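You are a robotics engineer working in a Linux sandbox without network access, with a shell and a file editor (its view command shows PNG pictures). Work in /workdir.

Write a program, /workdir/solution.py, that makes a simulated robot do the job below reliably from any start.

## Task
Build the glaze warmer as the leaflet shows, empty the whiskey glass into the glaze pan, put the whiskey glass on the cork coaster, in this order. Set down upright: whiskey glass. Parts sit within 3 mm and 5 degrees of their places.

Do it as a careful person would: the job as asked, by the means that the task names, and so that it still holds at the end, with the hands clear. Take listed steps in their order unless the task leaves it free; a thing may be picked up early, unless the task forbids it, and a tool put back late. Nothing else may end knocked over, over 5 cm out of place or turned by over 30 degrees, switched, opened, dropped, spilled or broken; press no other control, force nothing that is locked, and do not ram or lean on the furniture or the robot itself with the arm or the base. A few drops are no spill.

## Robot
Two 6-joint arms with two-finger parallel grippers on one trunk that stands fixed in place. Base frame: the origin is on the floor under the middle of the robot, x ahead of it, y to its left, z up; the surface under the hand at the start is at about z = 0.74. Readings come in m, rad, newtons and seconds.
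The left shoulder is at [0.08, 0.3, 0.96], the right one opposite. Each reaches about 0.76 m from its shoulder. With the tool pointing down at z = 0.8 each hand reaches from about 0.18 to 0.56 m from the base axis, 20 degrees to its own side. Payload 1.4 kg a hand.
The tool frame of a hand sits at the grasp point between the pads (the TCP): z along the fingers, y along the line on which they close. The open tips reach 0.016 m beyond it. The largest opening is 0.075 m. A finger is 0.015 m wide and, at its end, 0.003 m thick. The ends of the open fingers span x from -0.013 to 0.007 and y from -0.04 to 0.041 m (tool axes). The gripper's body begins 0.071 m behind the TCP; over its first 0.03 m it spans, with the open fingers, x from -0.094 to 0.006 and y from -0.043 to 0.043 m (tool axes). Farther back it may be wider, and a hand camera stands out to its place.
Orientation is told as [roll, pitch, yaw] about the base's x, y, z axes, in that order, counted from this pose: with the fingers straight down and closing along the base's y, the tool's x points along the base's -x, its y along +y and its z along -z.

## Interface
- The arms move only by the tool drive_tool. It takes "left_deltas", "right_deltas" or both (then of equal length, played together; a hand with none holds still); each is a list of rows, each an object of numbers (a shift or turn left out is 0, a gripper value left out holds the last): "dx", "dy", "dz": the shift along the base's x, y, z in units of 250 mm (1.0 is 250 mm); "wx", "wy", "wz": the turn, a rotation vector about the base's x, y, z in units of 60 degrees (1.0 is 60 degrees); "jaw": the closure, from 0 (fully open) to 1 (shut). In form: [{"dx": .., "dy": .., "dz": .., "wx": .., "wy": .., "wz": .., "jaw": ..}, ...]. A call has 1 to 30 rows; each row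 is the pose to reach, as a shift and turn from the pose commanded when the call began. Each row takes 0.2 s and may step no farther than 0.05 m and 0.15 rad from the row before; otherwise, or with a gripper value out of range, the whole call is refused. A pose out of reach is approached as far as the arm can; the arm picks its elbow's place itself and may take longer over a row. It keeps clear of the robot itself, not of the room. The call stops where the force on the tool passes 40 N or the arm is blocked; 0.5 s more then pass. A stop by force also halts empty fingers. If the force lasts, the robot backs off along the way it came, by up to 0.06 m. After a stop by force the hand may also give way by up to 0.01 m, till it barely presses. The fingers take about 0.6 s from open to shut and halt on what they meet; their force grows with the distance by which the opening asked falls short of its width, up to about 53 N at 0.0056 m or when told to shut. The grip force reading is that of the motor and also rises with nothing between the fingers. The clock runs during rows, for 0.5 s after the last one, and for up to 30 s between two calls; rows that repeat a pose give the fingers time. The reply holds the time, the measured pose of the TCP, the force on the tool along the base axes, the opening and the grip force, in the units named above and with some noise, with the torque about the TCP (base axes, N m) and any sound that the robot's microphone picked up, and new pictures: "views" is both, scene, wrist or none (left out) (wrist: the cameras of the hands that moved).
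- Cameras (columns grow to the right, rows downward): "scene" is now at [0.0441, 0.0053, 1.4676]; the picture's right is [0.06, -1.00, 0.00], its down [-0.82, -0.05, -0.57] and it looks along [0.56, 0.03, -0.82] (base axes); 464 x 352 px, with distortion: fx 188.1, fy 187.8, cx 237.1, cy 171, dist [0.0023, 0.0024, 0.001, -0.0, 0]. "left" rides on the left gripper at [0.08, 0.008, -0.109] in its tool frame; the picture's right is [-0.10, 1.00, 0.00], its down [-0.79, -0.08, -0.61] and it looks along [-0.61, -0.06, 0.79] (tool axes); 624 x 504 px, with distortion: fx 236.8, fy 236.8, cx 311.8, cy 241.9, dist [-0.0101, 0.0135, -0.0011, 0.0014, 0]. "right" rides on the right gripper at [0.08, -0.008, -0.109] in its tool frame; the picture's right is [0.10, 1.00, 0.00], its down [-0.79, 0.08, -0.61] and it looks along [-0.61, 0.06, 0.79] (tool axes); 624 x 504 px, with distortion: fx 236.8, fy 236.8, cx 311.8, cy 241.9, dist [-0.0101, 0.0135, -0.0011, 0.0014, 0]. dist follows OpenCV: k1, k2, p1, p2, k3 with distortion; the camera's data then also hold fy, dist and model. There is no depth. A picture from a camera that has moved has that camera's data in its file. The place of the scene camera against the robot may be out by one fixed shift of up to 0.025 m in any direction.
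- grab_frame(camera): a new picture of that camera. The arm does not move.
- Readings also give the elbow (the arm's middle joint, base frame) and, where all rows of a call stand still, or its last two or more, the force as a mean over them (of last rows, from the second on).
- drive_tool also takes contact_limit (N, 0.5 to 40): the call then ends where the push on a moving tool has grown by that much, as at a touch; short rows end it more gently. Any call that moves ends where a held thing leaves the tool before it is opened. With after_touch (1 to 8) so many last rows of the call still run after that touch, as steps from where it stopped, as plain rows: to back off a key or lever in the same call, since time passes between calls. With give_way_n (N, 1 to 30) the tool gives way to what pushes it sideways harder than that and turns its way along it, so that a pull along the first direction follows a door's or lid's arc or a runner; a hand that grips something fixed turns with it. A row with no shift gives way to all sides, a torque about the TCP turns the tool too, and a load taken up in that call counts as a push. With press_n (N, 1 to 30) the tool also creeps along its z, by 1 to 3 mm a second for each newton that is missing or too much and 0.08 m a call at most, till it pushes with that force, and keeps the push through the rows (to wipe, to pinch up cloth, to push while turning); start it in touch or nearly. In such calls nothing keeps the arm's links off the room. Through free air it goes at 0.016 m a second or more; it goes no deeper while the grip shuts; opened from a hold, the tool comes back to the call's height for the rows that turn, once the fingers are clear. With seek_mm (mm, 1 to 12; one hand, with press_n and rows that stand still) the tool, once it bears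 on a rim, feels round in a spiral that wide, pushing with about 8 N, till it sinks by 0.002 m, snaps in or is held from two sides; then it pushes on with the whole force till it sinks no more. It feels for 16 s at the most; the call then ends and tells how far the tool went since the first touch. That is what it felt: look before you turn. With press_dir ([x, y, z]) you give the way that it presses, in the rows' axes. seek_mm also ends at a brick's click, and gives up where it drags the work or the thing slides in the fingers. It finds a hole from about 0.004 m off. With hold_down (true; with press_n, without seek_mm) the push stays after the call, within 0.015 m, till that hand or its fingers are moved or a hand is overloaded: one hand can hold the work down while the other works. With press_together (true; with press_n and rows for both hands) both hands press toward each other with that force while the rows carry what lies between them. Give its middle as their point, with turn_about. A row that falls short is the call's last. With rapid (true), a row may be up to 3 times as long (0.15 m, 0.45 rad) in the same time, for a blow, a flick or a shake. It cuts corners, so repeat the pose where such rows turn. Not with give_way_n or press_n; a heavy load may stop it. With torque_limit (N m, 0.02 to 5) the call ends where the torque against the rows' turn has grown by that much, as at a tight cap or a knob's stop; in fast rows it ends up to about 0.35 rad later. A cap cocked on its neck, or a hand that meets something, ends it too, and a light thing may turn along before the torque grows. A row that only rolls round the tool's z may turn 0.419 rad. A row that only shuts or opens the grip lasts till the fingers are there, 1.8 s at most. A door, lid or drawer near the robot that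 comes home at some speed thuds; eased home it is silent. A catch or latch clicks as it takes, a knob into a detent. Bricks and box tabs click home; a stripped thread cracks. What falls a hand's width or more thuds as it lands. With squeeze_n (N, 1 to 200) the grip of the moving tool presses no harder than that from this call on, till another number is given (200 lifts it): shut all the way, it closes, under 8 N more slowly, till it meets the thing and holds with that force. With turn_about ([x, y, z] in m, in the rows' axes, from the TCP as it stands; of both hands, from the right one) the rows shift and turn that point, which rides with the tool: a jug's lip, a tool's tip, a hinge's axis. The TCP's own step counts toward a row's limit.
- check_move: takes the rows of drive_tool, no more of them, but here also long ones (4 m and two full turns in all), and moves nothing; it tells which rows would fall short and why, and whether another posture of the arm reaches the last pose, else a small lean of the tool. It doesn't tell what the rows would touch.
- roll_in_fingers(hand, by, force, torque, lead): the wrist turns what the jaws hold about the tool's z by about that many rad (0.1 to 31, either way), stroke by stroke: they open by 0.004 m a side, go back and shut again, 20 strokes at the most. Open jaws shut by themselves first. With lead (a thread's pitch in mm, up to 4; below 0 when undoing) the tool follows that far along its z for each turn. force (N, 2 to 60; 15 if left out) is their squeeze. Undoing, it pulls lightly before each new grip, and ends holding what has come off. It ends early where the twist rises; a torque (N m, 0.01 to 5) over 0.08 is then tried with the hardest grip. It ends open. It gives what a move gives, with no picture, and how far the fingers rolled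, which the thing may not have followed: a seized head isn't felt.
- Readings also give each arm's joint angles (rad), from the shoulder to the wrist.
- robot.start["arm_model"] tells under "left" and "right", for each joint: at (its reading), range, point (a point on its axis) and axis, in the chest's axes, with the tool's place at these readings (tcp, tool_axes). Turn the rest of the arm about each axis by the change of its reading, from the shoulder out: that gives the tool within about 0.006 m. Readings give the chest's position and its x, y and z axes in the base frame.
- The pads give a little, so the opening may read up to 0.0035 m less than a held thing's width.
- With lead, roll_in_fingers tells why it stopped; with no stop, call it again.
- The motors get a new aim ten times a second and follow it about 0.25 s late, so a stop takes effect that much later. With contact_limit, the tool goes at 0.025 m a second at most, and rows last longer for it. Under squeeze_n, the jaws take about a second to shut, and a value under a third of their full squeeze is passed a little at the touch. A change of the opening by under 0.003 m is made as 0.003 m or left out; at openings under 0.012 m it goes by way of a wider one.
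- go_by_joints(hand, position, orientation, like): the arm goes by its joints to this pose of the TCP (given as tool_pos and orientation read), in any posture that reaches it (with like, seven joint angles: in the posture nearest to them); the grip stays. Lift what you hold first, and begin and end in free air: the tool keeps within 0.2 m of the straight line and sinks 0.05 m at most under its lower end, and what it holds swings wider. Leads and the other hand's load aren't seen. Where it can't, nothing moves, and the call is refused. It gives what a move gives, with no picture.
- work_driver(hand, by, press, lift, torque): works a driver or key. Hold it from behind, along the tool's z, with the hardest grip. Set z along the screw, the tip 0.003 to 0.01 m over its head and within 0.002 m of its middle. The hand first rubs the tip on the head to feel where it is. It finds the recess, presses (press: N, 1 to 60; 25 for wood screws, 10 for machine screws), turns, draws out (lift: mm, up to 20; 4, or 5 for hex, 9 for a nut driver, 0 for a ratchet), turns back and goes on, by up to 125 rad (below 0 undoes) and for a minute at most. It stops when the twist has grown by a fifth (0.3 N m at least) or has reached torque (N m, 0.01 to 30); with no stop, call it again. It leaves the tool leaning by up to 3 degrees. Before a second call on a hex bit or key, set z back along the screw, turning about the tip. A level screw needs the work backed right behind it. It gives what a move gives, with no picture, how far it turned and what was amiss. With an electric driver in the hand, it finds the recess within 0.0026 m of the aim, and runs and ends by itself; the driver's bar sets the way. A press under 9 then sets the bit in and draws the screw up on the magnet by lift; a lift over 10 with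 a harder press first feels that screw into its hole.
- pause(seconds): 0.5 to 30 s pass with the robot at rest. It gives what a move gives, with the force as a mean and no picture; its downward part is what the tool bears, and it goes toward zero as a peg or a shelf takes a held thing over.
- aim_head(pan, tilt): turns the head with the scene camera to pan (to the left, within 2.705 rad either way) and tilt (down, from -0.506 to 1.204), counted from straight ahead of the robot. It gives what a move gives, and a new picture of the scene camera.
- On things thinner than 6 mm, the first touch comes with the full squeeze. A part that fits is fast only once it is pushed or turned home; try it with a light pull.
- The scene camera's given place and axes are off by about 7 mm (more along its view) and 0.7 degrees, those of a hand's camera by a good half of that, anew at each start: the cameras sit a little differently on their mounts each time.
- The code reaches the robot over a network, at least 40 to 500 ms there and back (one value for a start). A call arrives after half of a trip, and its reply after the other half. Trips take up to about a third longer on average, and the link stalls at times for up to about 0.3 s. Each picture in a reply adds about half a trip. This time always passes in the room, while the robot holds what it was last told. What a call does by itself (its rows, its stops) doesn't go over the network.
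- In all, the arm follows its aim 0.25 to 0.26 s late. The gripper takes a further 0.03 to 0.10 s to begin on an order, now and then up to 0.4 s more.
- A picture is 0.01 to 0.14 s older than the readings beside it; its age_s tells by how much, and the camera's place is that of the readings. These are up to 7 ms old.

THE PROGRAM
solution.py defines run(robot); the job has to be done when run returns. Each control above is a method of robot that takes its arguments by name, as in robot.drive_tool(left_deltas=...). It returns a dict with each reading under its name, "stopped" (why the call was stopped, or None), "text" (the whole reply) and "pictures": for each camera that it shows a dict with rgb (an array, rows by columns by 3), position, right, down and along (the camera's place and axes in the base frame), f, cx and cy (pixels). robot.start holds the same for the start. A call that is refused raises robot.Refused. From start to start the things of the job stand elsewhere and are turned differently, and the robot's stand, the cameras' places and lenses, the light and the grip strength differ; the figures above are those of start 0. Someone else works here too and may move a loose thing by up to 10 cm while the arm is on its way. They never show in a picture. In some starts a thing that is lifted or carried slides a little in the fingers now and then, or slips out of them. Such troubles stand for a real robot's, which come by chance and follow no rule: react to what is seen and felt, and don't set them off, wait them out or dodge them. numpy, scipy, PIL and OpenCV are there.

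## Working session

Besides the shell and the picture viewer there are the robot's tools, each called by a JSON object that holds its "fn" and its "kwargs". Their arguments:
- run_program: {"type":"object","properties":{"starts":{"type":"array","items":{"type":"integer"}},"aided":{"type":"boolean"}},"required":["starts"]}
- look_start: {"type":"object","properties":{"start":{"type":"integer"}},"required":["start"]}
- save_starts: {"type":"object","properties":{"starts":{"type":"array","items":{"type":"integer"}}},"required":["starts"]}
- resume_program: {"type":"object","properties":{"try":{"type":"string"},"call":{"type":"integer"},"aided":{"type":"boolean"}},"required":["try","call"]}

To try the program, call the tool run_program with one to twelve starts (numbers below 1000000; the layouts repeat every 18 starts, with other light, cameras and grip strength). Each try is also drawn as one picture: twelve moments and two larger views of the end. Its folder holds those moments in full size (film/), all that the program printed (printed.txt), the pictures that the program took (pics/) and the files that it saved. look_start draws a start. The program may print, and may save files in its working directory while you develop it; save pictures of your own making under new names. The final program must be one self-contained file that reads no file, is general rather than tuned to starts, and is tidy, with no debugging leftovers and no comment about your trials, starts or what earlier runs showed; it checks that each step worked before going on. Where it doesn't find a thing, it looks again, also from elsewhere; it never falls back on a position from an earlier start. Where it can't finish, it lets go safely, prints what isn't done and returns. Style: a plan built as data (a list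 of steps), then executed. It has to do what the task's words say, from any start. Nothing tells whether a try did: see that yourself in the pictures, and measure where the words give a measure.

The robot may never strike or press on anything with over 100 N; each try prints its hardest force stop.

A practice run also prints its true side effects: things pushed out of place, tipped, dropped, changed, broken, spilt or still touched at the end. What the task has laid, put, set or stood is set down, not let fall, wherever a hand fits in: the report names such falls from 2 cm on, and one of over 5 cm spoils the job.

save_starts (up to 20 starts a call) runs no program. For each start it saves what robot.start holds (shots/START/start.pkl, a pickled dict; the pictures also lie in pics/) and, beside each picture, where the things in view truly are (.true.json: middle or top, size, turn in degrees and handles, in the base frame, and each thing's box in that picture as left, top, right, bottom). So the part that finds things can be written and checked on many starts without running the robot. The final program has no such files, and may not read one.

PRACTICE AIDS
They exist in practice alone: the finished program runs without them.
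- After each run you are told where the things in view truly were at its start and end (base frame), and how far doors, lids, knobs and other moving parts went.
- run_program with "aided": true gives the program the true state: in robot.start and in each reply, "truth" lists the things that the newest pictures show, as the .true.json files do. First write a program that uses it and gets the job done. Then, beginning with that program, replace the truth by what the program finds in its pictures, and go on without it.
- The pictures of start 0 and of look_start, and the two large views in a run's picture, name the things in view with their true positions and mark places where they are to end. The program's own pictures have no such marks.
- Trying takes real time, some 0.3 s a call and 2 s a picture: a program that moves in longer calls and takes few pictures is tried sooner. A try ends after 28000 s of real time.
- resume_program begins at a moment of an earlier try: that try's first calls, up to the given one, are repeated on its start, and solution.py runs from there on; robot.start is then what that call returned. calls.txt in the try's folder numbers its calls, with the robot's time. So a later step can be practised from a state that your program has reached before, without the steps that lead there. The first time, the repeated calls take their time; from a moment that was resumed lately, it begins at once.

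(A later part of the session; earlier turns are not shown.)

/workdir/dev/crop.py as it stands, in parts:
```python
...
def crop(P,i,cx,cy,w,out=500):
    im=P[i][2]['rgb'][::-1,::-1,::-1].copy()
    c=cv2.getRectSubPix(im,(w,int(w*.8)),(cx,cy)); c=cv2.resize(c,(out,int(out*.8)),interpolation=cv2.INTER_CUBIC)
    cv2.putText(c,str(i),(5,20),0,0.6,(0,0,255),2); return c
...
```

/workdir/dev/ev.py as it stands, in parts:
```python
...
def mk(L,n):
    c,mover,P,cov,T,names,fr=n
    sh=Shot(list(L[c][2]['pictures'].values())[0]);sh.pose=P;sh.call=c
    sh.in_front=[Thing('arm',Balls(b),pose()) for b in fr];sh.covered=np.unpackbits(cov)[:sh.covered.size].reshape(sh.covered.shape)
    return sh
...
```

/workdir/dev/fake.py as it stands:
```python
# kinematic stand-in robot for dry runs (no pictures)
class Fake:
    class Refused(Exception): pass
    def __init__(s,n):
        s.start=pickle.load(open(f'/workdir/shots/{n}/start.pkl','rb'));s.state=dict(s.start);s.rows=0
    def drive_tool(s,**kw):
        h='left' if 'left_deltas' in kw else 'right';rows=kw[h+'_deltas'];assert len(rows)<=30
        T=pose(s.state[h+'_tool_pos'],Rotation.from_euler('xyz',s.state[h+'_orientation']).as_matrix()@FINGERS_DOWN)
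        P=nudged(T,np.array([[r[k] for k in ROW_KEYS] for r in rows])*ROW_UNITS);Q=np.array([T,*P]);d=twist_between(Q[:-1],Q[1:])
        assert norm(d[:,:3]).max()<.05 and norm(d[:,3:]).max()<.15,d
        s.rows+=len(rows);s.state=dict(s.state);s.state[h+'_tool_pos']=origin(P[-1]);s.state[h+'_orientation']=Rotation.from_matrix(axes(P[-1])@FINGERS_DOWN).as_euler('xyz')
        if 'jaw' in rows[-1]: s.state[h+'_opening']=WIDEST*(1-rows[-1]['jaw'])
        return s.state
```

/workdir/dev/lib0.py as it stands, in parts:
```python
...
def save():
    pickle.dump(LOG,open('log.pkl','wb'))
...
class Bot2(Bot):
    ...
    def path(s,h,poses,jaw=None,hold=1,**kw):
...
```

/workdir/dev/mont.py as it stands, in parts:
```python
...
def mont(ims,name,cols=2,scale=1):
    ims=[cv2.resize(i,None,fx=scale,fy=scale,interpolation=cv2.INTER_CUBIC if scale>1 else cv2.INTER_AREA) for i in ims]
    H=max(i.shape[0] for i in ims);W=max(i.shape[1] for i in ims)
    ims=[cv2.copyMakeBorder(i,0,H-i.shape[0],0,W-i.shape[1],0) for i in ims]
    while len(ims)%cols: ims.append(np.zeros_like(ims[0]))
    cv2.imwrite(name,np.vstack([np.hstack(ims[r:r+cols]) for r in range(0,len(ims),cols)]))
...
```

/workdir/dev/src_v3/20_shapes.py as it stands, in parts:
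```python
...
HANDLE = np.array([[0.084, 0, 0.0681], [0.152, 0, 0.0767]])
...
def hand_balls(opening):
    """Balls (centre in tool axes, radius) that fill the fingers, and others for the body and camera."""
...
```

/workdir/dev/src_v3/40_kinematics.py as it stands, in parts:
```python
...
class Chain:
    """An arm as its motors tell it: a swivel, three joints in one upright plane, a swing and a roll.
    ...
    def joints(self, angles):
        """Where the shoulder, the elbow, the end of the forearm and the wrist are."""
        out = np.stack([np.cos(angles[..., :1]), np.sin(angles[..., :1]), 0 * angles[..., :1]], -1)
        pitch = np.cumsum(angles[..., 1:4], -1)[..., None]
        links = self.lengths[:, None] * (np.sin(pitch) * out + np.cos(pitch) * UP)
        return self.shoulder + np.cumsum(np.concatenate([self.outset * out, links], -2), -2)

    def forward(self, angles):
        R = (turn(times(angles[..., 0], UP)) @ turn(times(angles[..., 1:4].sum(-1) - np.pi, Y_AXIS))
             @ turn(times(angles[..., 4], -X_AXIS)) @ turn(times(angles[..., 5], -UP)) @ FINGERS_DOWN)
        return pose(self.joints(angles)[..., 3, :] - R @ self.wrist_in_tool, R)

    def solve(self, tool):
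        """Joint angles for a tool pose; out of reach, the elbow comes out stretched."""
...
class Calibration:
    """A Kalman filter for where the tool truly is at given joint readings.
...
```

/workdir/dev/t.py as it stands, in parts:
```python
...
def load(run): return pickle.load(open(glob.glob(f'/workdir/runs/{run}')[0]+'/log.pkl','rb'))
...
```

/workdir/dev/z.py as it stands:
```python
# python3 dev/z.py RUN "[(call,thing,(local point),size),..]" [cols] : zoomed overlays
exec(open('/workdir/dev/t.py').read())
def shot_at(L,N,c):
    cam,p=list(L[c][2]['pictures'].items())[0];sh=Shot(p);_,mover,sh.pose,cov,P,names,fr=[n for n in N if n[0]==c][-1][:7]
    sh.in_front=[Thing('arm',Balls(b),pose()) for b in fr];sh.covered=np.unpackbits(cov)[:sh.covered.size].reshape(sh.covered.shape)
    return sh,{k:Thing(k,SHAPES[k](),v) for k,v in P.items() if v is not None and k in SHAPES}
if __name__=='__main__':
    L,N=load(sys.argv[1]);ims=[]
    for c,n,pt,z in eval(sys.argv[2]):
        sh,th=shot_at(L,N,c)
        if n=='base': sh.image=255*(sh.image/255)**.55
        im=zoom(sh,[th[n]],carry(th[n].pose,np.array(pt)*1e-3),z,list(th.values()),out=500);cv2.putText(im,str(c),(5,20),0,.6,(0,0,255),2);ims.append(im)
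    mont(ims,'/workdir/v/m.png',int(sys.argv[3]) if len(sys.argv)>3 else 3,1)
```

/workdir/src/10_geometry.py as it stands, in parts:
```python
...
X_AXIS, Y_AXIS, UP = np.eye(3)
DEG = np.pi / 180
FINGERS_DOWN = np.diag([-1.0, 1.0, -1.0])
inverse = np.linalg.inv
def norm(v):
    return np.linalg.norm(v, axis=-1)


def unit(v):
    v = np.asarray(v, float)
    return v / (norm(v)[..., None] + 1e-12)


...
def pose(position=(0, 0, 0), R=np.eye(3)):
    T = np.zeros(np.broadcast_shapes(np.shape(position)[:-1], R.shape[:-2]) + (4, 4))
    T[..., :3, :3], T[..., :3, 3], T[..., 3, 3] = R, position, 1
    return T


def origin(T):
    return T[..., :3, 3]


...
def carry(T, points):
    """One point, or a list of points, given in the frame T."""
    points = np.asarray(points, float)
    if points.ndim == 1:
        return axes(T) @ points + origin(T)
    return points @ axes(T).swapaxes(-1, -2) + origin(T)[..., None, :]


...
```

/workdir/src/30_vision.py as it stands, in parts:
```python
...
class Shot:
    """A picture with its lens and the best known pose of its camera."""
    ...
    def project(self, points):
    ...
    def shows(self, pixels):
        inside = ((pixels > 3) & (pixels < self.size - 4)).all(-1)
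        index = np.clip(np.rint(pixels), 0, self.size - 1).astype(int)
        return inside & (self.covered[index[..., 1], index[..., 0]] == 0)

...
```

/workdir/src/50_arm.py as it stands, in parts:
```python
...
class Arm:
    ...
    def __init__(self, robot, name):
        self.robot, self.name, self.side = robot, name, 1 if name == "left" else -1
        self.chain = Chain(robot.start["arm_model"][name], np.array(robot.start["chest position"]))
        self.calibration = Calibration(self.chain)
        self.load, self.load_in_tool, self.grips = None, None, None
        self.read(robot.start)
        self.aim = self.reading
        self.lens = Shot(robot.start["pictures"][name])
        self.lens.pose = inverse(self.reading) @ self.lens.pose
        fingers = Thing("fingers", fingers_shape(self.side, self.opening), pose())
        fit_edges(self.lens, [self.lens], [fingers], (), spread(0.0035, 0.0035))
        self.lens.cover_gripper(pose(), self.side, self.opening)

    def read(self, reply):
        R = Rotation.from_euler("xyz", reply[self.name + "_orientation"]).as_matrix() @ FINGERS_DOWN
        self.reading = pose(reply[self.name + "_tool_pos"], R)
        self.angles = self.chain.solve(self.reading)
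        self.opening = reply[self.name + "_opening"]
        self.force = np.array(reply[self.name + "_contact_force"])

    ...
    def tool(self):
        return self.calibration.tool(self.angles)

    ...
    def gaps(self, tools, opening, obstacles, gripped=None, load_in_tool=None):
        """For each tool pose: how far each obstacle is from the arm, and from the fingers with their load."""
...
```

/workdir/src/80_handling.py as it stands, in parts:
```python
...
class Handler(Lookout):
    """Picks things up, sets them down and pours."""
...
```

```bash
cd /workdir; export OMP_NUM_THREADS=1 OPENBLAS_NUM_THREADS=1; cat > dev/q8.py <<'E'
exec(open('/workdir/dev/ev.py').read())
for d in sorted(glob.glob('/workdir/runs/'+sys.argv[1])):
    if not os.path.exists(d+'/log.pkl'): continue
    L,N=pickle.load(open(d+'/log.pkl','rb'));prev={};o=[]
    for i,(n,k,r) in enumerate(L):
        for t in r.get('truth',[]):
            nm=t['name'].split()[-1]
            if nm in ('pan','base') and (nm=='base' or abs(t['foot_top_z'][0]-.835)<.002):
                v=(*np.rint(np.array(t['centre'][:2])*1e3).astype(int).tolist(),t['yaw'])
                if prev.get(nm)!=v: o.append('%d(%.0fs):%s%s'%(i,r['time_s'],nm,v))
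                prev[nm]=v
    print(d.split('/')[-1],' '.join(o))
E
python3 dev/q8.py "01[5-7]*"; sed -n '/empty the whiskey/,$p' runs/017_start12/dbg.txt | grep -v "camera\|coaster\|base share" | cut -c1-170
```

```text
015_start0 0(0s):base(502, 15, -90.0) 198(494s):pan(469, 44, 135.0) 214(524s):pan(471, 43, 139.0) 215(527s):pan(470, 44, 138.0) 228(556s):pan(469, 47, 135.0) 231(559s):pan(469, 46, 135.0) 253(621s):pan(470, 46, 135.0)
015_start10 0(0s):base(602, 15, -90.0) 182(481s):pan(568, 47, 135.0) 189(498s):pan(568, 46, 135.0) 192(504s):pan(568, 46, 134.0) 199(521s):pan(568, 47, 134.0) 202(527s):pan(568, 46, 134.0) 209(544s):pan(568, 47, 134.0) 218(564s):pan(570, 47, 134.0) 219(567s):pan(570, 46, 134.0) 235(604s):pan(571, 46, 134.0)
015_start16 0(0s):base(552, -35, -90.0)
015_start9 0(0s):base(602, -135, -90.0) 187(466s):pan(569, -105, 135.0) 190(471s):pan(568, -104, 135.0) 200(496s):pan(570, -104, 135.0)
016_start16 0(0s):base(552, -35, -90.0) 191(510s):pan(520, -4, 134.0)
016_start2 0(0s):base(602, -85, -90.0) 285(637s):base(603, -85, -90.0)
016_start3 0(0s):base(552, -35, -90.0) 195(490s):pan(519, -3, 138.0)
016_start7 0(0s):base(552, -85, -90.0) 210(607s):pan(520, -53, 136.0) 215(619s):pan(520, -54, 136.0) 216(621s):pan(521, -54, 136.0) 229(651s):pan(521, -53, 137.0) 230(654s):pan(520, -54, 137.0) 243(684s):pan(520, -53, 135.0)
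017_start12 0(0s):base(452, -135, -90.0) 177(487s):pan(419, -104, 136.0) 181(496s):pan(420, -104, 136.0) 228(642s):pan(421, -107, 137.0)
017_start13 0(0s):base(502, -85, -90.0) 180(441s):pan(470, -56, 136.0) 183(444s):pan(471, -56, 136.0)
017_start14 0(0s):base(552, 15, -90.0) 209(525s):pan(520, 47, 136.0) 212(531s):pan(520, 48, 136.0) 213(534s):pan(521, 46, 136.0)
017_start15 0(0s):base(602, 15, -90.0) 180(447s):pan(570, 46, 136.0)
017_start17 0(0s):base(452, 15, -90.0) 169(428s):pan(420, 45, 135.0) 170(431s):pan(419, 45, 134.0) 174(438s):pan(420, 45, 134.0)
017_start2 0(0s):base(602, -85, -90.0)
017_start4 0(0s):base(502, -85, -90.0) 214(549s):pan(471, -55, 136.0)
017_start8 0(0s):base(502, -85, -90.0) 170(446s):pan(470, -55, 135.0) 174(455s):pan(470, -55, 136.0) 201(532s):pan(471, -55, 136.0)
[188] ===== empty the whiskey glass into the pan t 514.0
[190]   fit [190] glass share 0.71 of 44 (0.2 -0.4 -0.2 mm, -0.0 0.0 -0.0 deg) sd (0.7 0.7 0.8 mm, 0.5 0.5 2.0 deg)
[192] fingers right 0.0751 0.0 [ 0.1 -0.6 -0.2]
[193] ease right () err (-1.3 0.4 -1.4 mm, -0.0 -0.2 0.4 deg) F [-0.4  0.1  0. ]
[194]   fit [194] glass share 0.52 of 74 (0.3 0.0 2.1 mm, 0.5 0.1 0.0 deg) sd (0.4 0.4 0.2 mm, 0.3 0.3 2.0 deg)
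[196] ease right () err (4.3 6.1 5.5 mm, 1.2 -1.4 0.2 deg) F [-0.8 -0.3  1.2]
[197] ease right () err (0.3 0.5 -1.2 mm, -0.0 -0.0 0.2 deg) F [-0.6 -0.3  0.2]
[198] fingers right 0.0513 31.1 [ 0.   1.6 -0.5]
[199] ease right (-2.0,) err (-0.9 -0.5 -1.3 mm, 0.0 0.1 0.3 deg) F [ 0.1 -0.8 -0.9]
[201]   fit [201] glass share 0.76 of 32 (-1.2 0.8 5.0 mm, 0.0 0.4 -0.0 deg) sd (0.5 0.6 0.2 mm, 0.5 0.5 0.8 deg)
[201] measured 
[204] ease right () err (-5.9 -2.6 -6.0 mm, 0.7 0.1 0.2 deg) F [ 0.  -0.1 -1.8]
[205] ease right () err (-0.2 -0.6 -1.6 mm, 0.3 0.2 0.1 deg) F [-0.5  0.4 -1.5]
[206]   fit [206] glass share 0.84 of 33 (-2.7 0.4 -1.4 mm, -0.6 -0.6 0.0 deg) sd (0.6 0.5 0.1 mm, 0.5 0.5 0.8 deg)
[206] measured 
[206]   fit [206] pan share 0.49 of 36 (-1.1 -2.3 1.3 mm, -0.0 -0.3 0.0 deg) sd (1.7 2.2 0.9 mm, 0.3 0.4 2.0 deg)
[213]   fit [213] glass share 0.94 of 33 (-0.4 0.1 -0.1 mm, -0.2 0.1 -0.0 deg) sd (0.6 0.4 0.1 mm, 0.5 0.5 0.8 deg)
[213] measured 
[213] -- seat glass right grip z-lean 60
[216] ease right () (-0.6 -3.4 57.0 mm, -0.3 0.8 -0.5 deg) F [ 0.8  0.6 -1.2]
[219]   fit [218, 219] glass share 0.52 of 78 (-0.3 -0.8 -0.4 mm, -0.0 0.1 -0.0 deg) sd (0.4 0.6 0.1 mm, 0.5 0.5 0.8 deg)
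[219]   fit [218, 219] glass share 0.53 of 78 (-0.3 -0.7 -0.4 mm, 0.1 0.1 -0.0 deg) sd (0.5 0.6 0.1 mm, 0.6 0.7 1.6 deg)
[219] measured (-1.4 -4.9 55.7 mm, -0.3 1.0 -0.5 deg)
[220] ease right () (-0.4 -0.7 7.4 mm, 0.0 0.2 -0.0 deg) F [ 0.8  0.3 -0.7]
[222]   fit [221, 222] glass share 0.42 of 82 (0.4 4.3 1.8 mm, 1.8 -0.3 -0.0 deg) sd (0.5 0.8 0.2 mm, 0.6 0.6 0.8 deg)
[222]   fit [221, 222] glass share 0.44 of 85 (0.9 5.1 1.8 mm, 2.3 -1.0 -0.1 deg) sd (0.5 0.7 0.2 mm, 0.6 0.7 1.6 deg)
[222] measured (-0.2 3.6 8.0 mm, 1.8 -0.0 -0.0 deg)
[223] ease right () (-1.1 -0.7 5.0 mm, -0.3 0.0 0.1 deg) F [ 0.3  0.9 -0.7]
[224] ease right () (1.5 1.7 2.5 mm, 0.6 -0.1 -0.1 deg) F [-0.7 -0.2 -0.4]
[225] ease right (3.5,) (1.1 2.1 1.6 mm, 0.8 -0.1 0.2 deg) F [ 0.3 -0.6  1.2]
[227]   fit [226, 227] glass share 0.41 of 82 (0.3 1.1 -0.0 mm, 0.8 0.0 0.0 deg) sd (0.4 0.7 0.2 mm, 0.5 0.6 0.8 deg)
[227]   fit [226, 227] glass share 0.43 of 83 (0.0 -4.2 -1.5 mm, -3.7 0.1 -0.0 deg) sd (0.5 0.9 0.2 mm, 0.6 0.5 1.6 deg)
[227] measured (1.1 3.3 2.3 mm, 1.6 -0.2 0.2 deg)
[228] ease right () (0.9 1.9 2.2 mm, 1.8 -0.5 0.1 deg) F [-0.7 -0.2  1. ]
[229] fingers right 0.0751 0.0 [-0.2 -1.1  0.5]
[235]   fit [231, 235] glass share 0.69 of 151 (-0.3 -3.1 -2.9 mm, -1.3 1.2 0.0 deg) sd (0.3 0.4 0.2 mm, 0.3 0.3 2.0 deg)
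[235]    truth whiskey glass [0.27, 0.093, 0.798] 170.0 0 [0.758, 0.838]
```

```bash
cd /workdir; export OMP_NUM_THREADS=1 OPENBLAS_NUM_THREADS=1; ls runs/017_start12/film; cat > dev/q9.py <<'E'
exec(open('/workdir/dev/ev.py').read());exec(open('/workdir/dev/fake.py').read())
L,N=load(sys.argv[1]);S=pickle.load(open('/workdir/runs/'+sys.argv[1]+'/snaps.pkl','rb'))
class R: start=L[0][2]
j=Handler(R)
for c in eval(sys.argv[2]):
    s=[s for s in S if s['call']<=c][-1]
    for a,d in zip(j.arms,s['arms']): a.calibration.state=d['cal'][0];a.read(L[c][2])
    for n,(p,_) in s['poses'].items(): j.bench[n].pose=p
    j.bench.leaflet.pose=j.bench['board'].pose
    a=j.arms['left_deltas' in L[c][1]]
    g=a.gaps(a.tool[None],a.opening,j.bench.obstacles)[0]
    print(c,a.name,origin(a.tool),np.round(a.angles,2),{t.name:np.round(x*1e3).tolist() for t,x in zip(j.bench.obstacles,g) if x.min()<.03})
    print(a.chain.joints(a.angles),a.chain.lengths,a.chain.wrist_in_tool,L[c][2][a.name+'_elbow'])
E
python3 dev/q9.py 017_start12 "[196,224,228]"; python3 - <<'E'
from PIL import Image
import glob
f=sorted(glob.glob('/workdir/runs/017_start12/film/*'))[-3:]
ims=[Image.open(x) for x in f];print(ims[0].size)
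w,h=ims[0].size;M=Image.new('RGB',(w*3,h))
for i,m in enumerate(ims): M.paste(m,(i*w,0))
M.save('/workdir/v/m.png')
E
```

```text
00_0s.png
01_23s.png
02_63s.png
03_89s.png
04_119s.png
05_153s.png
06_207s.png
07_263s.png
08_332s.png
09_416s.png
10_543s.png
11_665s.png
196 right [0.222  0.0134 0.8134] [ 0.71  0.51  1.87  0.72 -1.06 -1.53] {'board': [19.0, 51.0], 'pan': [21.0, 55.0], 'glass': [38.0, 3.0], 'trunk': [39.0, 10.0]}
[[ 0.0754 -0.287   0.9599]
 [ 0.1737 -0.2024  1.1899]
 [ 0.3056 -0.0889  1.0073]
 [ 0.3078 -0.087   0.9333]] [0.264  0.2523 0.074 ] [-0.044   0.     -0.1663] [0.174, -0.2019, 1.1901]
224 right [0.2605 0.1014 0.8143] [ 0.92  0.51  2.02 -0.28 -0.56 -0.35] {'board': [25.0, 50.0], 'trunk': [29.0, 41.0]}
[[ 0.0723 -0.2841  0.9599]
 [ 0.1503 -0.182   1.1905]
 [ 0.2384 -0.0667  0.9841]
 [ 0.2735 -0.0207  0.938 ]] [0.264  0.2523 0.074 ] [-0.044   0.     -0.1663] [0.15, -0.182, 1.19]
228 right [0.2595 0.1001 0.8131] [ 0.92  0.51  2.04 -0.31 -0.56 -0.36] {'board': [23.0, 49.0], 'trunk': [28.0, 40.0]}
[[ 0.0723 -0.2841  0.9599]
 [ 0.1505 -0.1817  1.1903]
 [ 0.2365 -0.0692  0.9816]
 [ 0.2719 -0.0229  0.9359]] [0.264  0.2523 0.074 ] [-0.044   0.     -0.1663] [0.15, -0.1819, 1.19]
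(640, 400)
```

View /workdir/v/m.png

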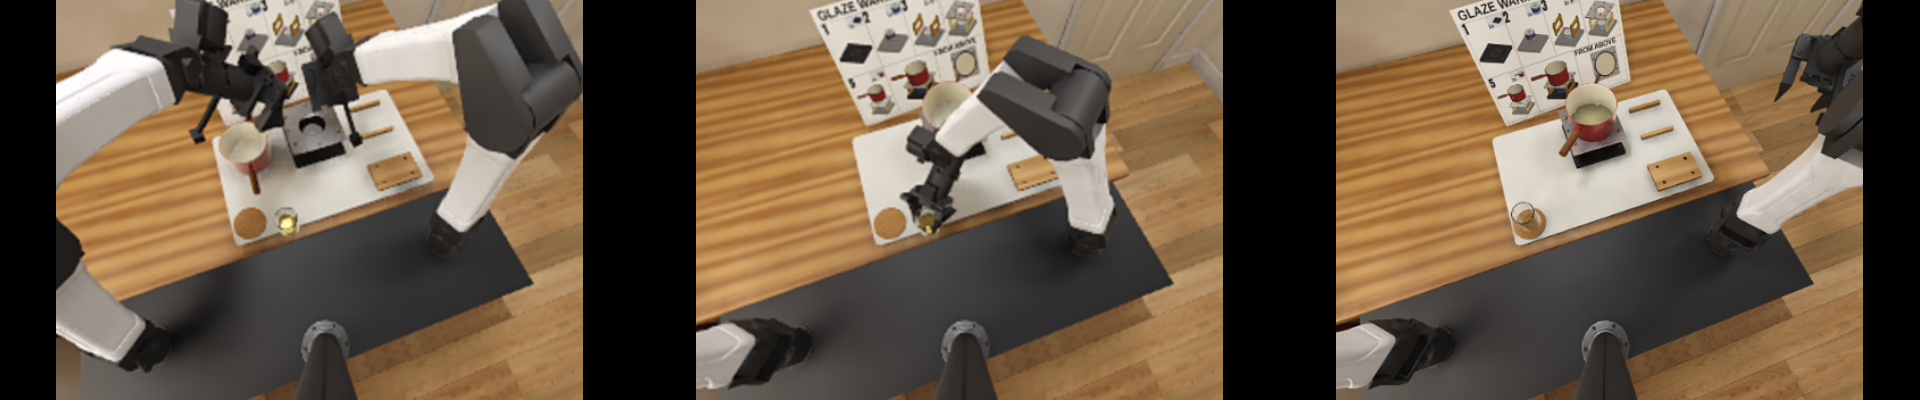

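```bash
cd /workdir; export OMP_NUM_THREADS=1 OPENBLAS_NUM_THREADS=1; cat > /tmp/a.py <<'E'
exec(open('/workdir/dev/ev.py').read())
L,N=load('017_start12')
for c in range(186,len(L)):
    n,k,r=L[c];p=[t for t in r.get('truth',[]) if 'pan' in t['name']];h='left' if 'left_deltas' in k else 'right'
    print(c,h[0],len(k[h+'_deltas']),'pic' if r.get('pictures') else '',r[h+'_tool_pos'],r[h+'_contact_force'],p and (p[0]['centre'],p[0]['yaw']))
E
python3 /tmp/a.py; python3 dev/z.py 017_start12 "[(206,'pan',(0,0,60),.22),(213,'pan',(0,0,60),.22),(194,'glass',(0,0,30),.22)]"
```

```text
186 l 21  [0.2848, 0.5381, 0.9693] [1.0, -0.6, 0.4] ([0.42, -0.104, 0.877], 136.0)
187 r 19  [0.4055, -0.1493, 0.9924] [-2.8, -1.2, -1.2] ([0.42, -0.104, 0.877], 136.0)
188 r 1 pic [0.4048, -0.1483, 0.9928] [-0.4, -0.1, 0.0] ([0.42, -0.104, 0.877], 136.0)
189 r 11  [0.2962, 0.004, 0.9276] [0.8, -0.7, 0.1] ([0.42, -0.104, 0.877], 136.0)
190 r 1 pic [0.2962, 0.0038, 0.9277] [-0.3, 1.4, 0.1] ([0.42, -0.104, 0.877], 136.0)
191 r 21  [0.2243, 0.0029, 0.8724] [-1.6, -0.1, 0.3] ([0.42, -0.104, 0.877], 136.0)
192 r 2  [0.2233, 0.0019, 0.8712] [0.1, -0.6, -0.2] ([0.42, -0.104, 0.877], 136.0)
193 r 12  [0.2238, 0.0031, 0.8715] [-0.4, 0.1, 0.0] ([0.42, -0.104, 0.877], 136.0)
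194 r 1 pic [0.2238, 0.0031, 0.8715] [0.0, -0.7, -0.5] ([0.42, -0.104, 0.877], 136.0)
195 r 10  [0.2314, 0.01, 0.8151] [-0.4, -0.1, 0.6] ([0.418, -0.102, 0.878], 132.0)
196 r 12  [0.229, 0.0086, 0.814] [-0.8, -0.3, 1.2] ([0.417, -0.102, 0.878], 132.0)
197 r 12  [0.2249, 0.003, 0.8073] [-0.6, -0.3, 0.2] ([0.418, -0.102, 0.878], 135.0)
198 r 2  [0.2239, 0.0023, 0.807] [0.0, 1.6, -0.5] ([0.418, -0.103, 0.878], 135.0)
199 r 12  [0.2237, 0.002, 0.8072] [0.1, -0.8, -0.9] ([0.418, -0.103, 0.878], 136.0)
200 r 11  [0.2204, -0.0041, 0.8657] [-0.2, 0.3, -2.4] ([0.423, -0.108, 0.878], 137.0)
201 r 1 pic [0.2204, -0.0038, 0.8656] [-0.4, 0.0, -1.9] ([0.423, -0.108, 0.878], 137.0)
202 r 30  [0.3261, -0.035, 0.9987] [-0.3, -0.7, -1.3] ([0.423, -0.108, 0.878], 137.0)
203 r 23  [0.4296, -0.0892, 0.9759] [0.1, 0.6, -2.1] ([0.423, -0.108, 0.878], 137.0)
204 r 12  [0.4294, -0.0888, 0.974] [0.0, -0.1, -1.8] ([0.423, -0.108, 0.878], 137.0)
205 r 12  [0.4352, -0.0869, 0.9785] [-0.5, 0.4, -1.5] ([0.423, -0.108, 0.878], 137.0)
206 r 1 pic [0.4352, -0.0869, 0.9785] [-0.2, -0.6, -2.0] ([0.423, -0.108, 0.878], 137.0)
207 r 7  [0.4326, -0.0807, 0.9842] [-0.2, 1.3, -0.7] ([0.423, -0.108, 0.878], 137.0)
208 r 30  [0.4316, -0.0817, 0.9603] [-0.7, 0.5, -0.5] ([0.423, -0.108, 0.878], 137.0)
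209 r 19  [0.4411, -0.0977, 0.9739] [-1.6, 0.1, 0.1] ([0.422, -0.108, 0.878], 137.0)
210 r 12  [0.4411, -0.0977, 0.9739] [-1.3, -0.4, -0.9] ([0.422, -0.108, 0.878], 137.0)
211 r 30  [0.4361, -0.0862, 0.9877] [-0.2, -0.7, -0.7] ([0.422, -0.108, 0.878], 137.0)
212 r 2  [0.4367, -0.0873, 0.9848] [-0.5, -1.0, -0.5] ([0.422, -0.108, 0.878], 137.0)
213 r 1 pic [0.4367, -0.0874, 0.9847] [-0.5, 0.5, -2.3] ([0.422, -0.108, 0.878], 137.0)
214 r 30  [0.2982, 0.0747, 1.012] [0.0, -0.7, -1.4] ([0.422, -0.108, 0.878], 137.0)
215 r 12  [0.2692, 0.0935, 0.8699] [-0.1, 0.9, -1.1] ([0.422, -0.108, 0.878], 137.0)
216 r 12  [0.2677, 0.0944, 0.8673] [0.8, 0.6, -1.2] ([0.422, -0.108, 0.878], 137.0)
217 l 21  [0.1072, 0.1266, 0.9232] [-0.5, 0.5, -0.3] ([0.422, -0.108, 0.878], 137.0)
218 r 1 pic [0.2677, 0.0944, 0.8673] [0.5, 0.3, -0.1] ([0.422, -0.108, 0.878], 137.0)
219 l 1 pic [0.1074, 0.1267, 0.9232] [0.0, -0.7, 0.0] ([0.422, -0.108, 0.878], 137.0)
220 r 12  [0.2676, 0.098, 0.8183] [0.8, 0.3, -0.7] ([0.422, -0.108, 0.878], 137.0)
221 r 1 pic [0.2676, 0.098, 0.8183] [0.0, 0.4, -2.0] ([0.422, -0.108, 0.878], 137.0)
222 l 1 pic [0.1075, 0.1265, 0.9228] [0.3, -0.5, -0.2] ([0.422, -0.108, 0.878], 137.0)
223 r 12  [0.2667, 0.0955, 0.8152] [0.3, 0.9, -0.7] ([0.422, -0.108, 0.878], 137.0)
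224 r 12  [0.2692, 0.097, 0.8126] [-0.7, -0.2, -0.4] ([0.422, -0.108, 0.878], 137.0)
225 r 12  [0.2687, 0.0973, 0.8116] [0.3, -0.6, 1.2] ([0.422, -0.108, 0.878], 137.0)
226 r 1 pic [0.2687, 0.0974, 0.8116] [-1.1, -0.2, 2.2] ([0.422, -0.108, 0.878], 137.0)
227 l 1 pic [0.1077, 0.1267, 0.9225] [0.0, -2.1, 0.1] ([0.422, -0.108, 0.878], 137.0)
228 r 12  [0.2681, 0.0957, 0.8114] [-0.7, -0.2, 1.0] ([0.421, -0.107, 0.877], 137.0)
229 r 2  [0.2674, 0.094, 0.8095] [-0.2, -1.1, 0.5] ([0.421, -0.107, 0.877], 137.0)
230 r 10  [0.2635, 0.088, 0.8609] [0.0, -0.2, -0.1] ([0.421, -0.107, 0.877], 137.0)
231 r 1 pic [0.2635, 0.088, 0.8607] [-0.6, -0.2, -0.7] ([0.421, -0.107, 0.877], 137.0)
232 l 1 pic [0.1078, 0.1268, 0.9223] [0.2, 0.2, 0.1] ([0.421, -0.107, 0.877], 137.0)
233 l 19  [0.2828, 0.539, 0.9754] [0.2, 1.0, 1.0] ([0.421, -0.107, 0.877], 137.0)
234 r 17  [0.2586, 0.0972, 0.9396] [-0.4, -1.0, -0.9] ([0.421, -0.107, 0.877], 137.0)
235 r 1 pic [0.2586, 0.0972, 0.9397] [0.1, -0.3, -0.7] ([0.421, -0.107, 0.877], 137.0)
236 r 22  [0.2736, -0.5471, 0.9635] [-0.4, 1.3, -1.1] ([0.421, -0.107, 0.877], 137.0)
```

View /workdir/v/m.png

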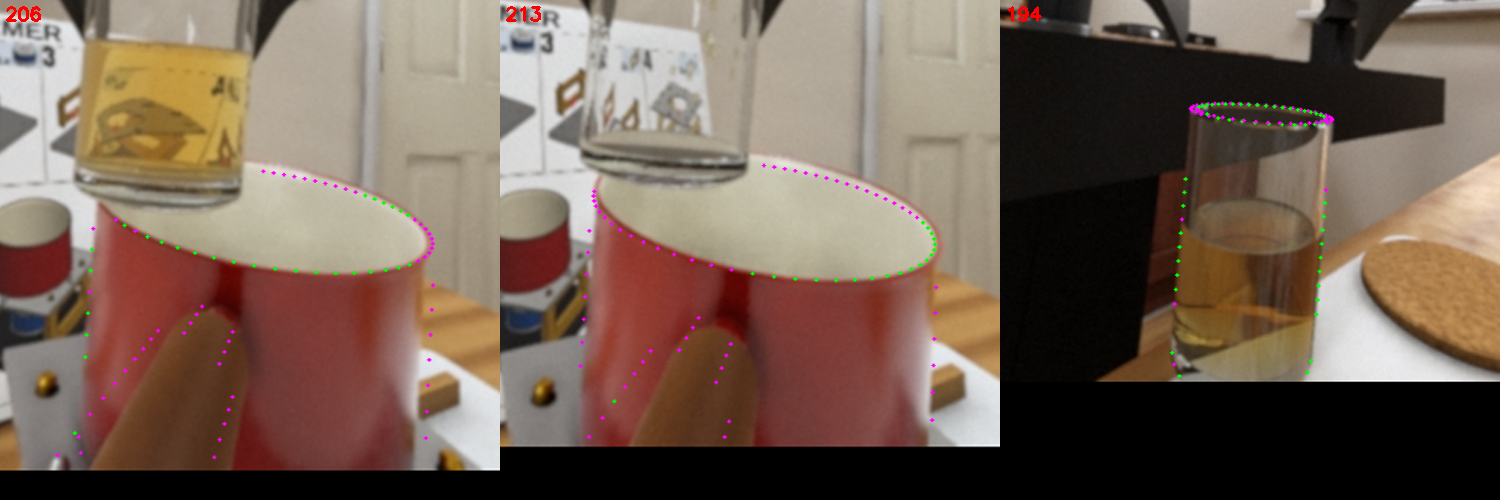

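```bash
cd /workdir; export OMP_NUM_THREADS=1 OPENBLAS_NUM_THREADS=1; cat >> dev/q9.py <<'E'
    hp=carry(j.bench['pan'].pose,np.linspace(*HANDLE,5));print('handle in tool',np.round(carry(inverse(a.tool),hp)*1e3))
E
python3 dev/q9.py 017_start12 "[194,195,196,197,200]" | grep -v "^ \[ 0\|^\[\[ 0"; python3 - <<'E'
import pickle,numpy as np
s=pickle.load(open('/workdir/shots/0/start.pkl','rb'));print(s['arm_model']['right'])
E
python3 - <<'E'
from PIL import Image
im=Image.open('/workdir/runs/017_start12/film/09_416s.png').crop((130,0,450,200)).resize((960,600),Image.LANCZOS)
im2=Image.open('/workdir/runs/017_start12/film/10_543s.png').crop((130,60,450,260)).resize((960,600),Image.LANCZOS)
M=Image.new('RGB',(1920,600));M.paste(im,(0,0));M.paste(im2,(960,0));M=M.point(lambda v:255*(v/255)**.6);M.save('/workdir/v/m.png')
E
```

```text
194 right [0.2164 0.0077 0.8704] [ 0.71  0.36  1.8   0.98 -1.06 -1.54] {'pan': [19.0, 40.0], 'glass': [84.0, 29.0], 'trunk': [61.0, 5.0]}
handle in tool [[  56.  -76. -162.]
 [  46.  -74. -148.]
 [  36.  -73. -134.]
 [  25.  -72. -121.]
 [  15.  -70. -107.]]
195 right [0.2244 0.0148 0.8145] [ 0.71  0.51  1.86  0.72 -1.06 -1.53] {'board': [21.0, 52.0], 'pan': [20.0, 53.0], 'glass': [38.0, 1.0], 'trunk': [41.0, 13.0]}
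handle in tool [[  10.  -70. -188.]
 [  -0.  -68. -175.]
 [ -11.  -67. -161.]
 [ -21.  -65. -148.]
 [ -32.  -64. -134.]]
196 right [0.222  0.0134 0.8134] [ 0.71  0.51  1.87  0.72 -1.06 -1.53] {'board': [19.0, 51.0], 'pan': [21.0, 55.0], 'glass': [38.0, 3.0], 'trunk': [39.0, 10.0]}
handle in tool [[   9.  -71. -190.]
 [  -2.  -70. -176.]
 [ -12.  -69. -162.]
 [ -23.  -67. -149.]
 [ -33.  -66. -135.]]
197 right [0.218  0.0078 0.8067] [ 0.71  0.53  1.87  0.74 -1.06 -1.54] {'board': [13.0, 43.0], 'pan': [23.0, 57.0], 'glass': [36.0, 10.0], 'table': [25.0, 55.0], 'trunk': [36.0, 6.0]}
handle in tool [[   0.  -75. -193.]
 [ -10.  -74. -179.]
 [ -21.  -72. -165.]
 [ -31.  -71. -152.]
 [ -41.  -70. -138.]]
200 right [0.2131 0.0004 0.8646] [ 0.7   0.38  1.81  1.   -1.06 -1.54] {'pan': [19.0, 43.0], 'glass': [80.0, 19.0], 'trunk': [57.0, 11.0]}
handle in tool [[  46.  -83. -163.]
 [  35.  -82. -149.]
 [  25.  -80. -135.]
 [  15.  -78. -122.]
 [   5.  -77. -108.]]
{'at': [-0.00384, 0.4756, 0.0, 1.6263, 1.04755, 1.57429, -0.00279], 'range': [[-2.58309, 3.01942], [-1.53589, 2.05949], [0.0, 0.0], [0.03491, 3.05433], [-1.53589, 1.53589], [0.03491, 3.10669], [-2.05949, 2.05949]], 'point': [[0.06, -0.3, -0.0409], [0.08, -0.3001, 0.0], [0.08, -0.3001, 0.0], [0.2009, -0.3005, 0.2347], [0.4425, -0.3015, 0.1624], [0.4814, -0.3016, 0.0881], [0.4417, -0.3016, 0.0531]], 'axis': [[0.0, 0.0, 1.0], [0.0039, 1.0, 0.0], [0.0, 0.0, 0.0], [0.0039, 1.0, 0.0], [0.0039, 1.0, 0.0], [-1.0, 0.0039, 0.0078], [-0.0079, -0.0034, -1.0]], 'slides': [False, False, False, False, False, False, False], 'tcp': [0.3966, -0.302, -0.0776], 'tool_axes': [[-1.0, 0.0011, 0.0079], [0.0011, 1.0, -0.0034], [-0.0079, -0.0034, -1.0]]}
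```

View /workdir/v/m.png

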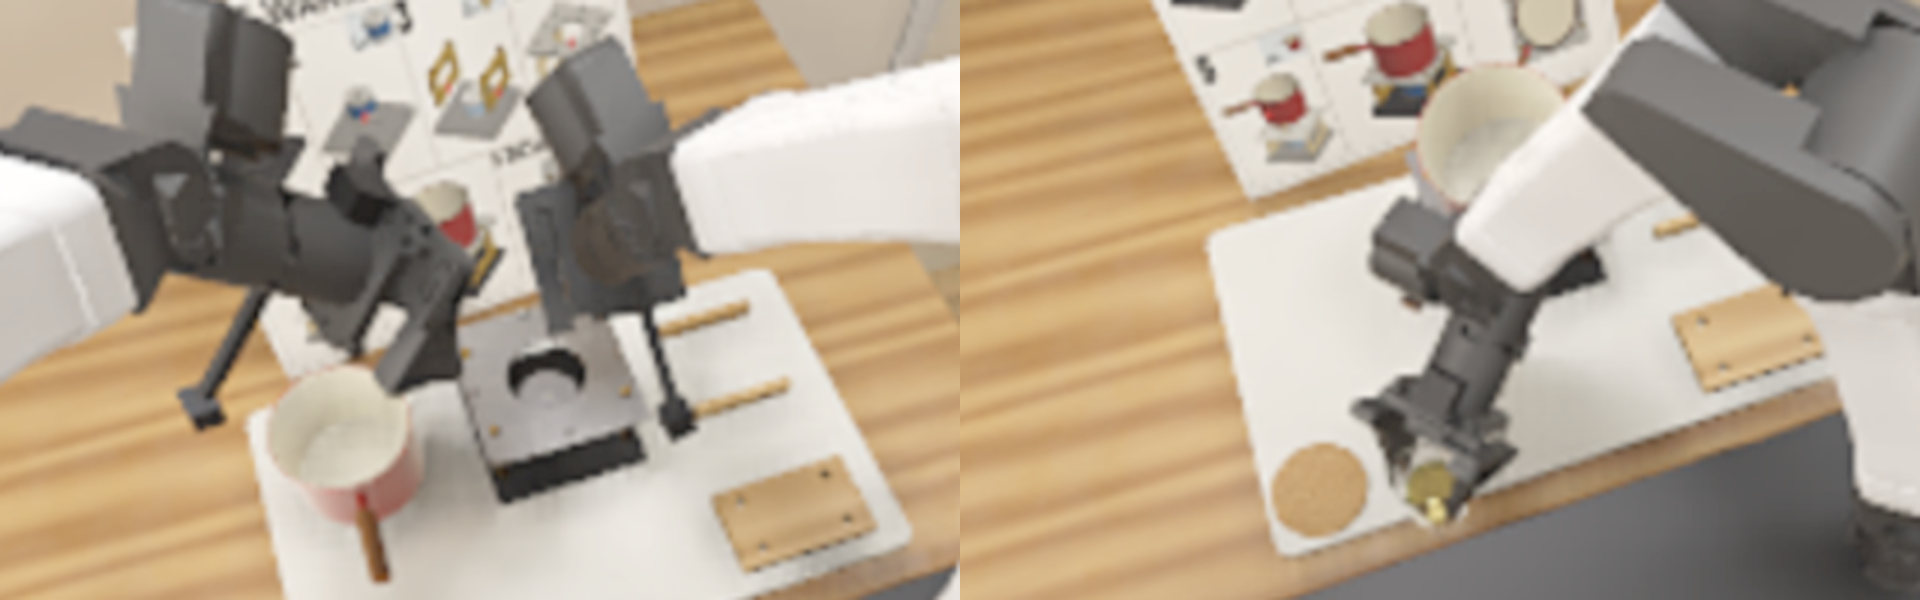

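```bash
cd /workdir; export OMP_NUM_THREADS=1 OPENBLAS_NUM_THREADS=1; cat > dev/w1.py <<'E'
# space carving of the wrist from pictures of the other arm
exec(open('/workdir/dev/ev.py').read());exec(open('/workdir/dev/fake.py').read())
out=[]
for d in sorted(glob.glob('/workdir/runs/01[5-7]_start*')):
    if not os.path.exists(d+'/snaps.pkl'): continue
    L,N=pickle.load(open(d+'/log.pkl','rb'));S=pickle.load(open(d+'/snaps.pkl','rb'))
    class R: start=L[0][2]
    ch={h:Chain(R.start['arm_model'][h],np.array(R.start['chest position'])) for h in ('left','right')}
    notes={n[0]:n for n in N if n[1]=='camera'};prev=None
    for c,n in notes.items():
        cam=list(L[c][2]['pictures'])[0];h='left' if cam=='right' else 'right';r=L[c][2]
        s=([s for s in S if s['call']>c] or [S[-1]])[0];cal=Calibration(ch[h]);cal.state=s['arms'][h=='left']['cal'][0].copy();cal.state[20:]=0
        T=pose(r[h+'_tool_pos'],Rotation.from_euler('xyz',r[h+'_orientation']).as_matrix()@FINGERS_DOWN);q=ch[h].solve(T);tool=cal.tool(q)
        sh=mk(L,n);w=carry(tool,ch[h].wrist_in_tool);px=sh.project(w)
        if not sh.shows(px[None])[0] or norm(w-sh.eye)>.5 or (w-sh.eye)@sh.pose[:3,2]<.1 or px.min()<40 or (sh.size-px).min()<40: continue
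        if prev is not None and norm(sh.eye-prev)<.02: continue
        prev=sh.eye
        out.append(dict(run=d[-11:],c=c,h=h,q=q+cal.state[:6],tool=tool,opening=r[h+'_opening'],pic=list(r['pictures'].values())[0],pose=sh.pose,cov=np.packbits(sh.covered)))
print(len(out));pickle.dump(out,open('/workdir/v/wrist.pkl','wb'))
E
python3 dev/w1.py; cat > dev/w2.py <<'E'
exec(open('/workdir/dev/ev.py').read());exec(open('/workdir/dev/fake.py').read())
V=pickle.load(open('/workdir/v/wrist.pkl','rb'));st=Fake(0).start;ch=Chain(st['arm_model']['right'],np.array(st['chest position']))
ims=[]
for v in [V[i] for i in eval(sys.argv[1])]:
    sh=Shot(v['pic']);sh.pose=v['pose'];q=v['q'];tool=v['tool'];W=tool@inverse(ch.forward(q))
    B=np.vstack(hand_balls(v['opening']));B=np.c_[carry(tool,B[:,:3]),B[:,3]]
    if 'balls' in dir(ch): A=ch.balls(q);A=np.c_[carry(W,A),ch.RADII]
    else: j=carry(W,ch.joints(q));A=np.c_[np.array([[0,0,1,0],[0,.25,.75,0],[0,.5,.5,0]])@j,[.045]*3]
    w=carry(tool,ch.wrist_in_tool+[0,0,.02]);p=sh.project(w);sc=500/(.36*237/norm(sh.eye-w))
    M=np.array([[-sc,0,250+sc*p[0]],[0,-sc,250+sc*p[1]]])
    im=cv2.warpAffine((255*(np.clip(sh.image,0,255)/255)**.6).astype(np.uint8)[:,:,::-1],M,(500,500),flags=cv2.INTER_CUBIC)
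    mask=np.zeros((500,500),np.uint8)
    for b in np.vstack([A,B]):
        u=unit(b[:3]-sh.eye);e1=unit(np.cross(u,UP));e2=np.cross(u,e1);a=np.linspace(0,6.28,24)
        P=sh.project(b[:3]+b[3]*(np.outer(np.cos(a),e1)+np.outer(np.sin(a),e2)))@M[:,:2].T+M[:,2]
        cv2.fillPoly(mask,[P.astype(np.int32)],1)
    cv2.drawContours(im,cv2.findContours(mask,cv2.RETR_LIST,cv2.CHAIN_APPROX_NONE)[0],-1,(0,255,0),1)
    cv2.putText(im,'%s %s'%(v['h'],np.round(q[3:]/DEG)),(5,20),0,.6,(0,0,255),2);ims.append(im)
mont(ims,'/workdir/v/m.png',4,1)
E
python3 dev/w2.py "range(0,len(V),len(V)//8)[:8]"
```

```text
40
```

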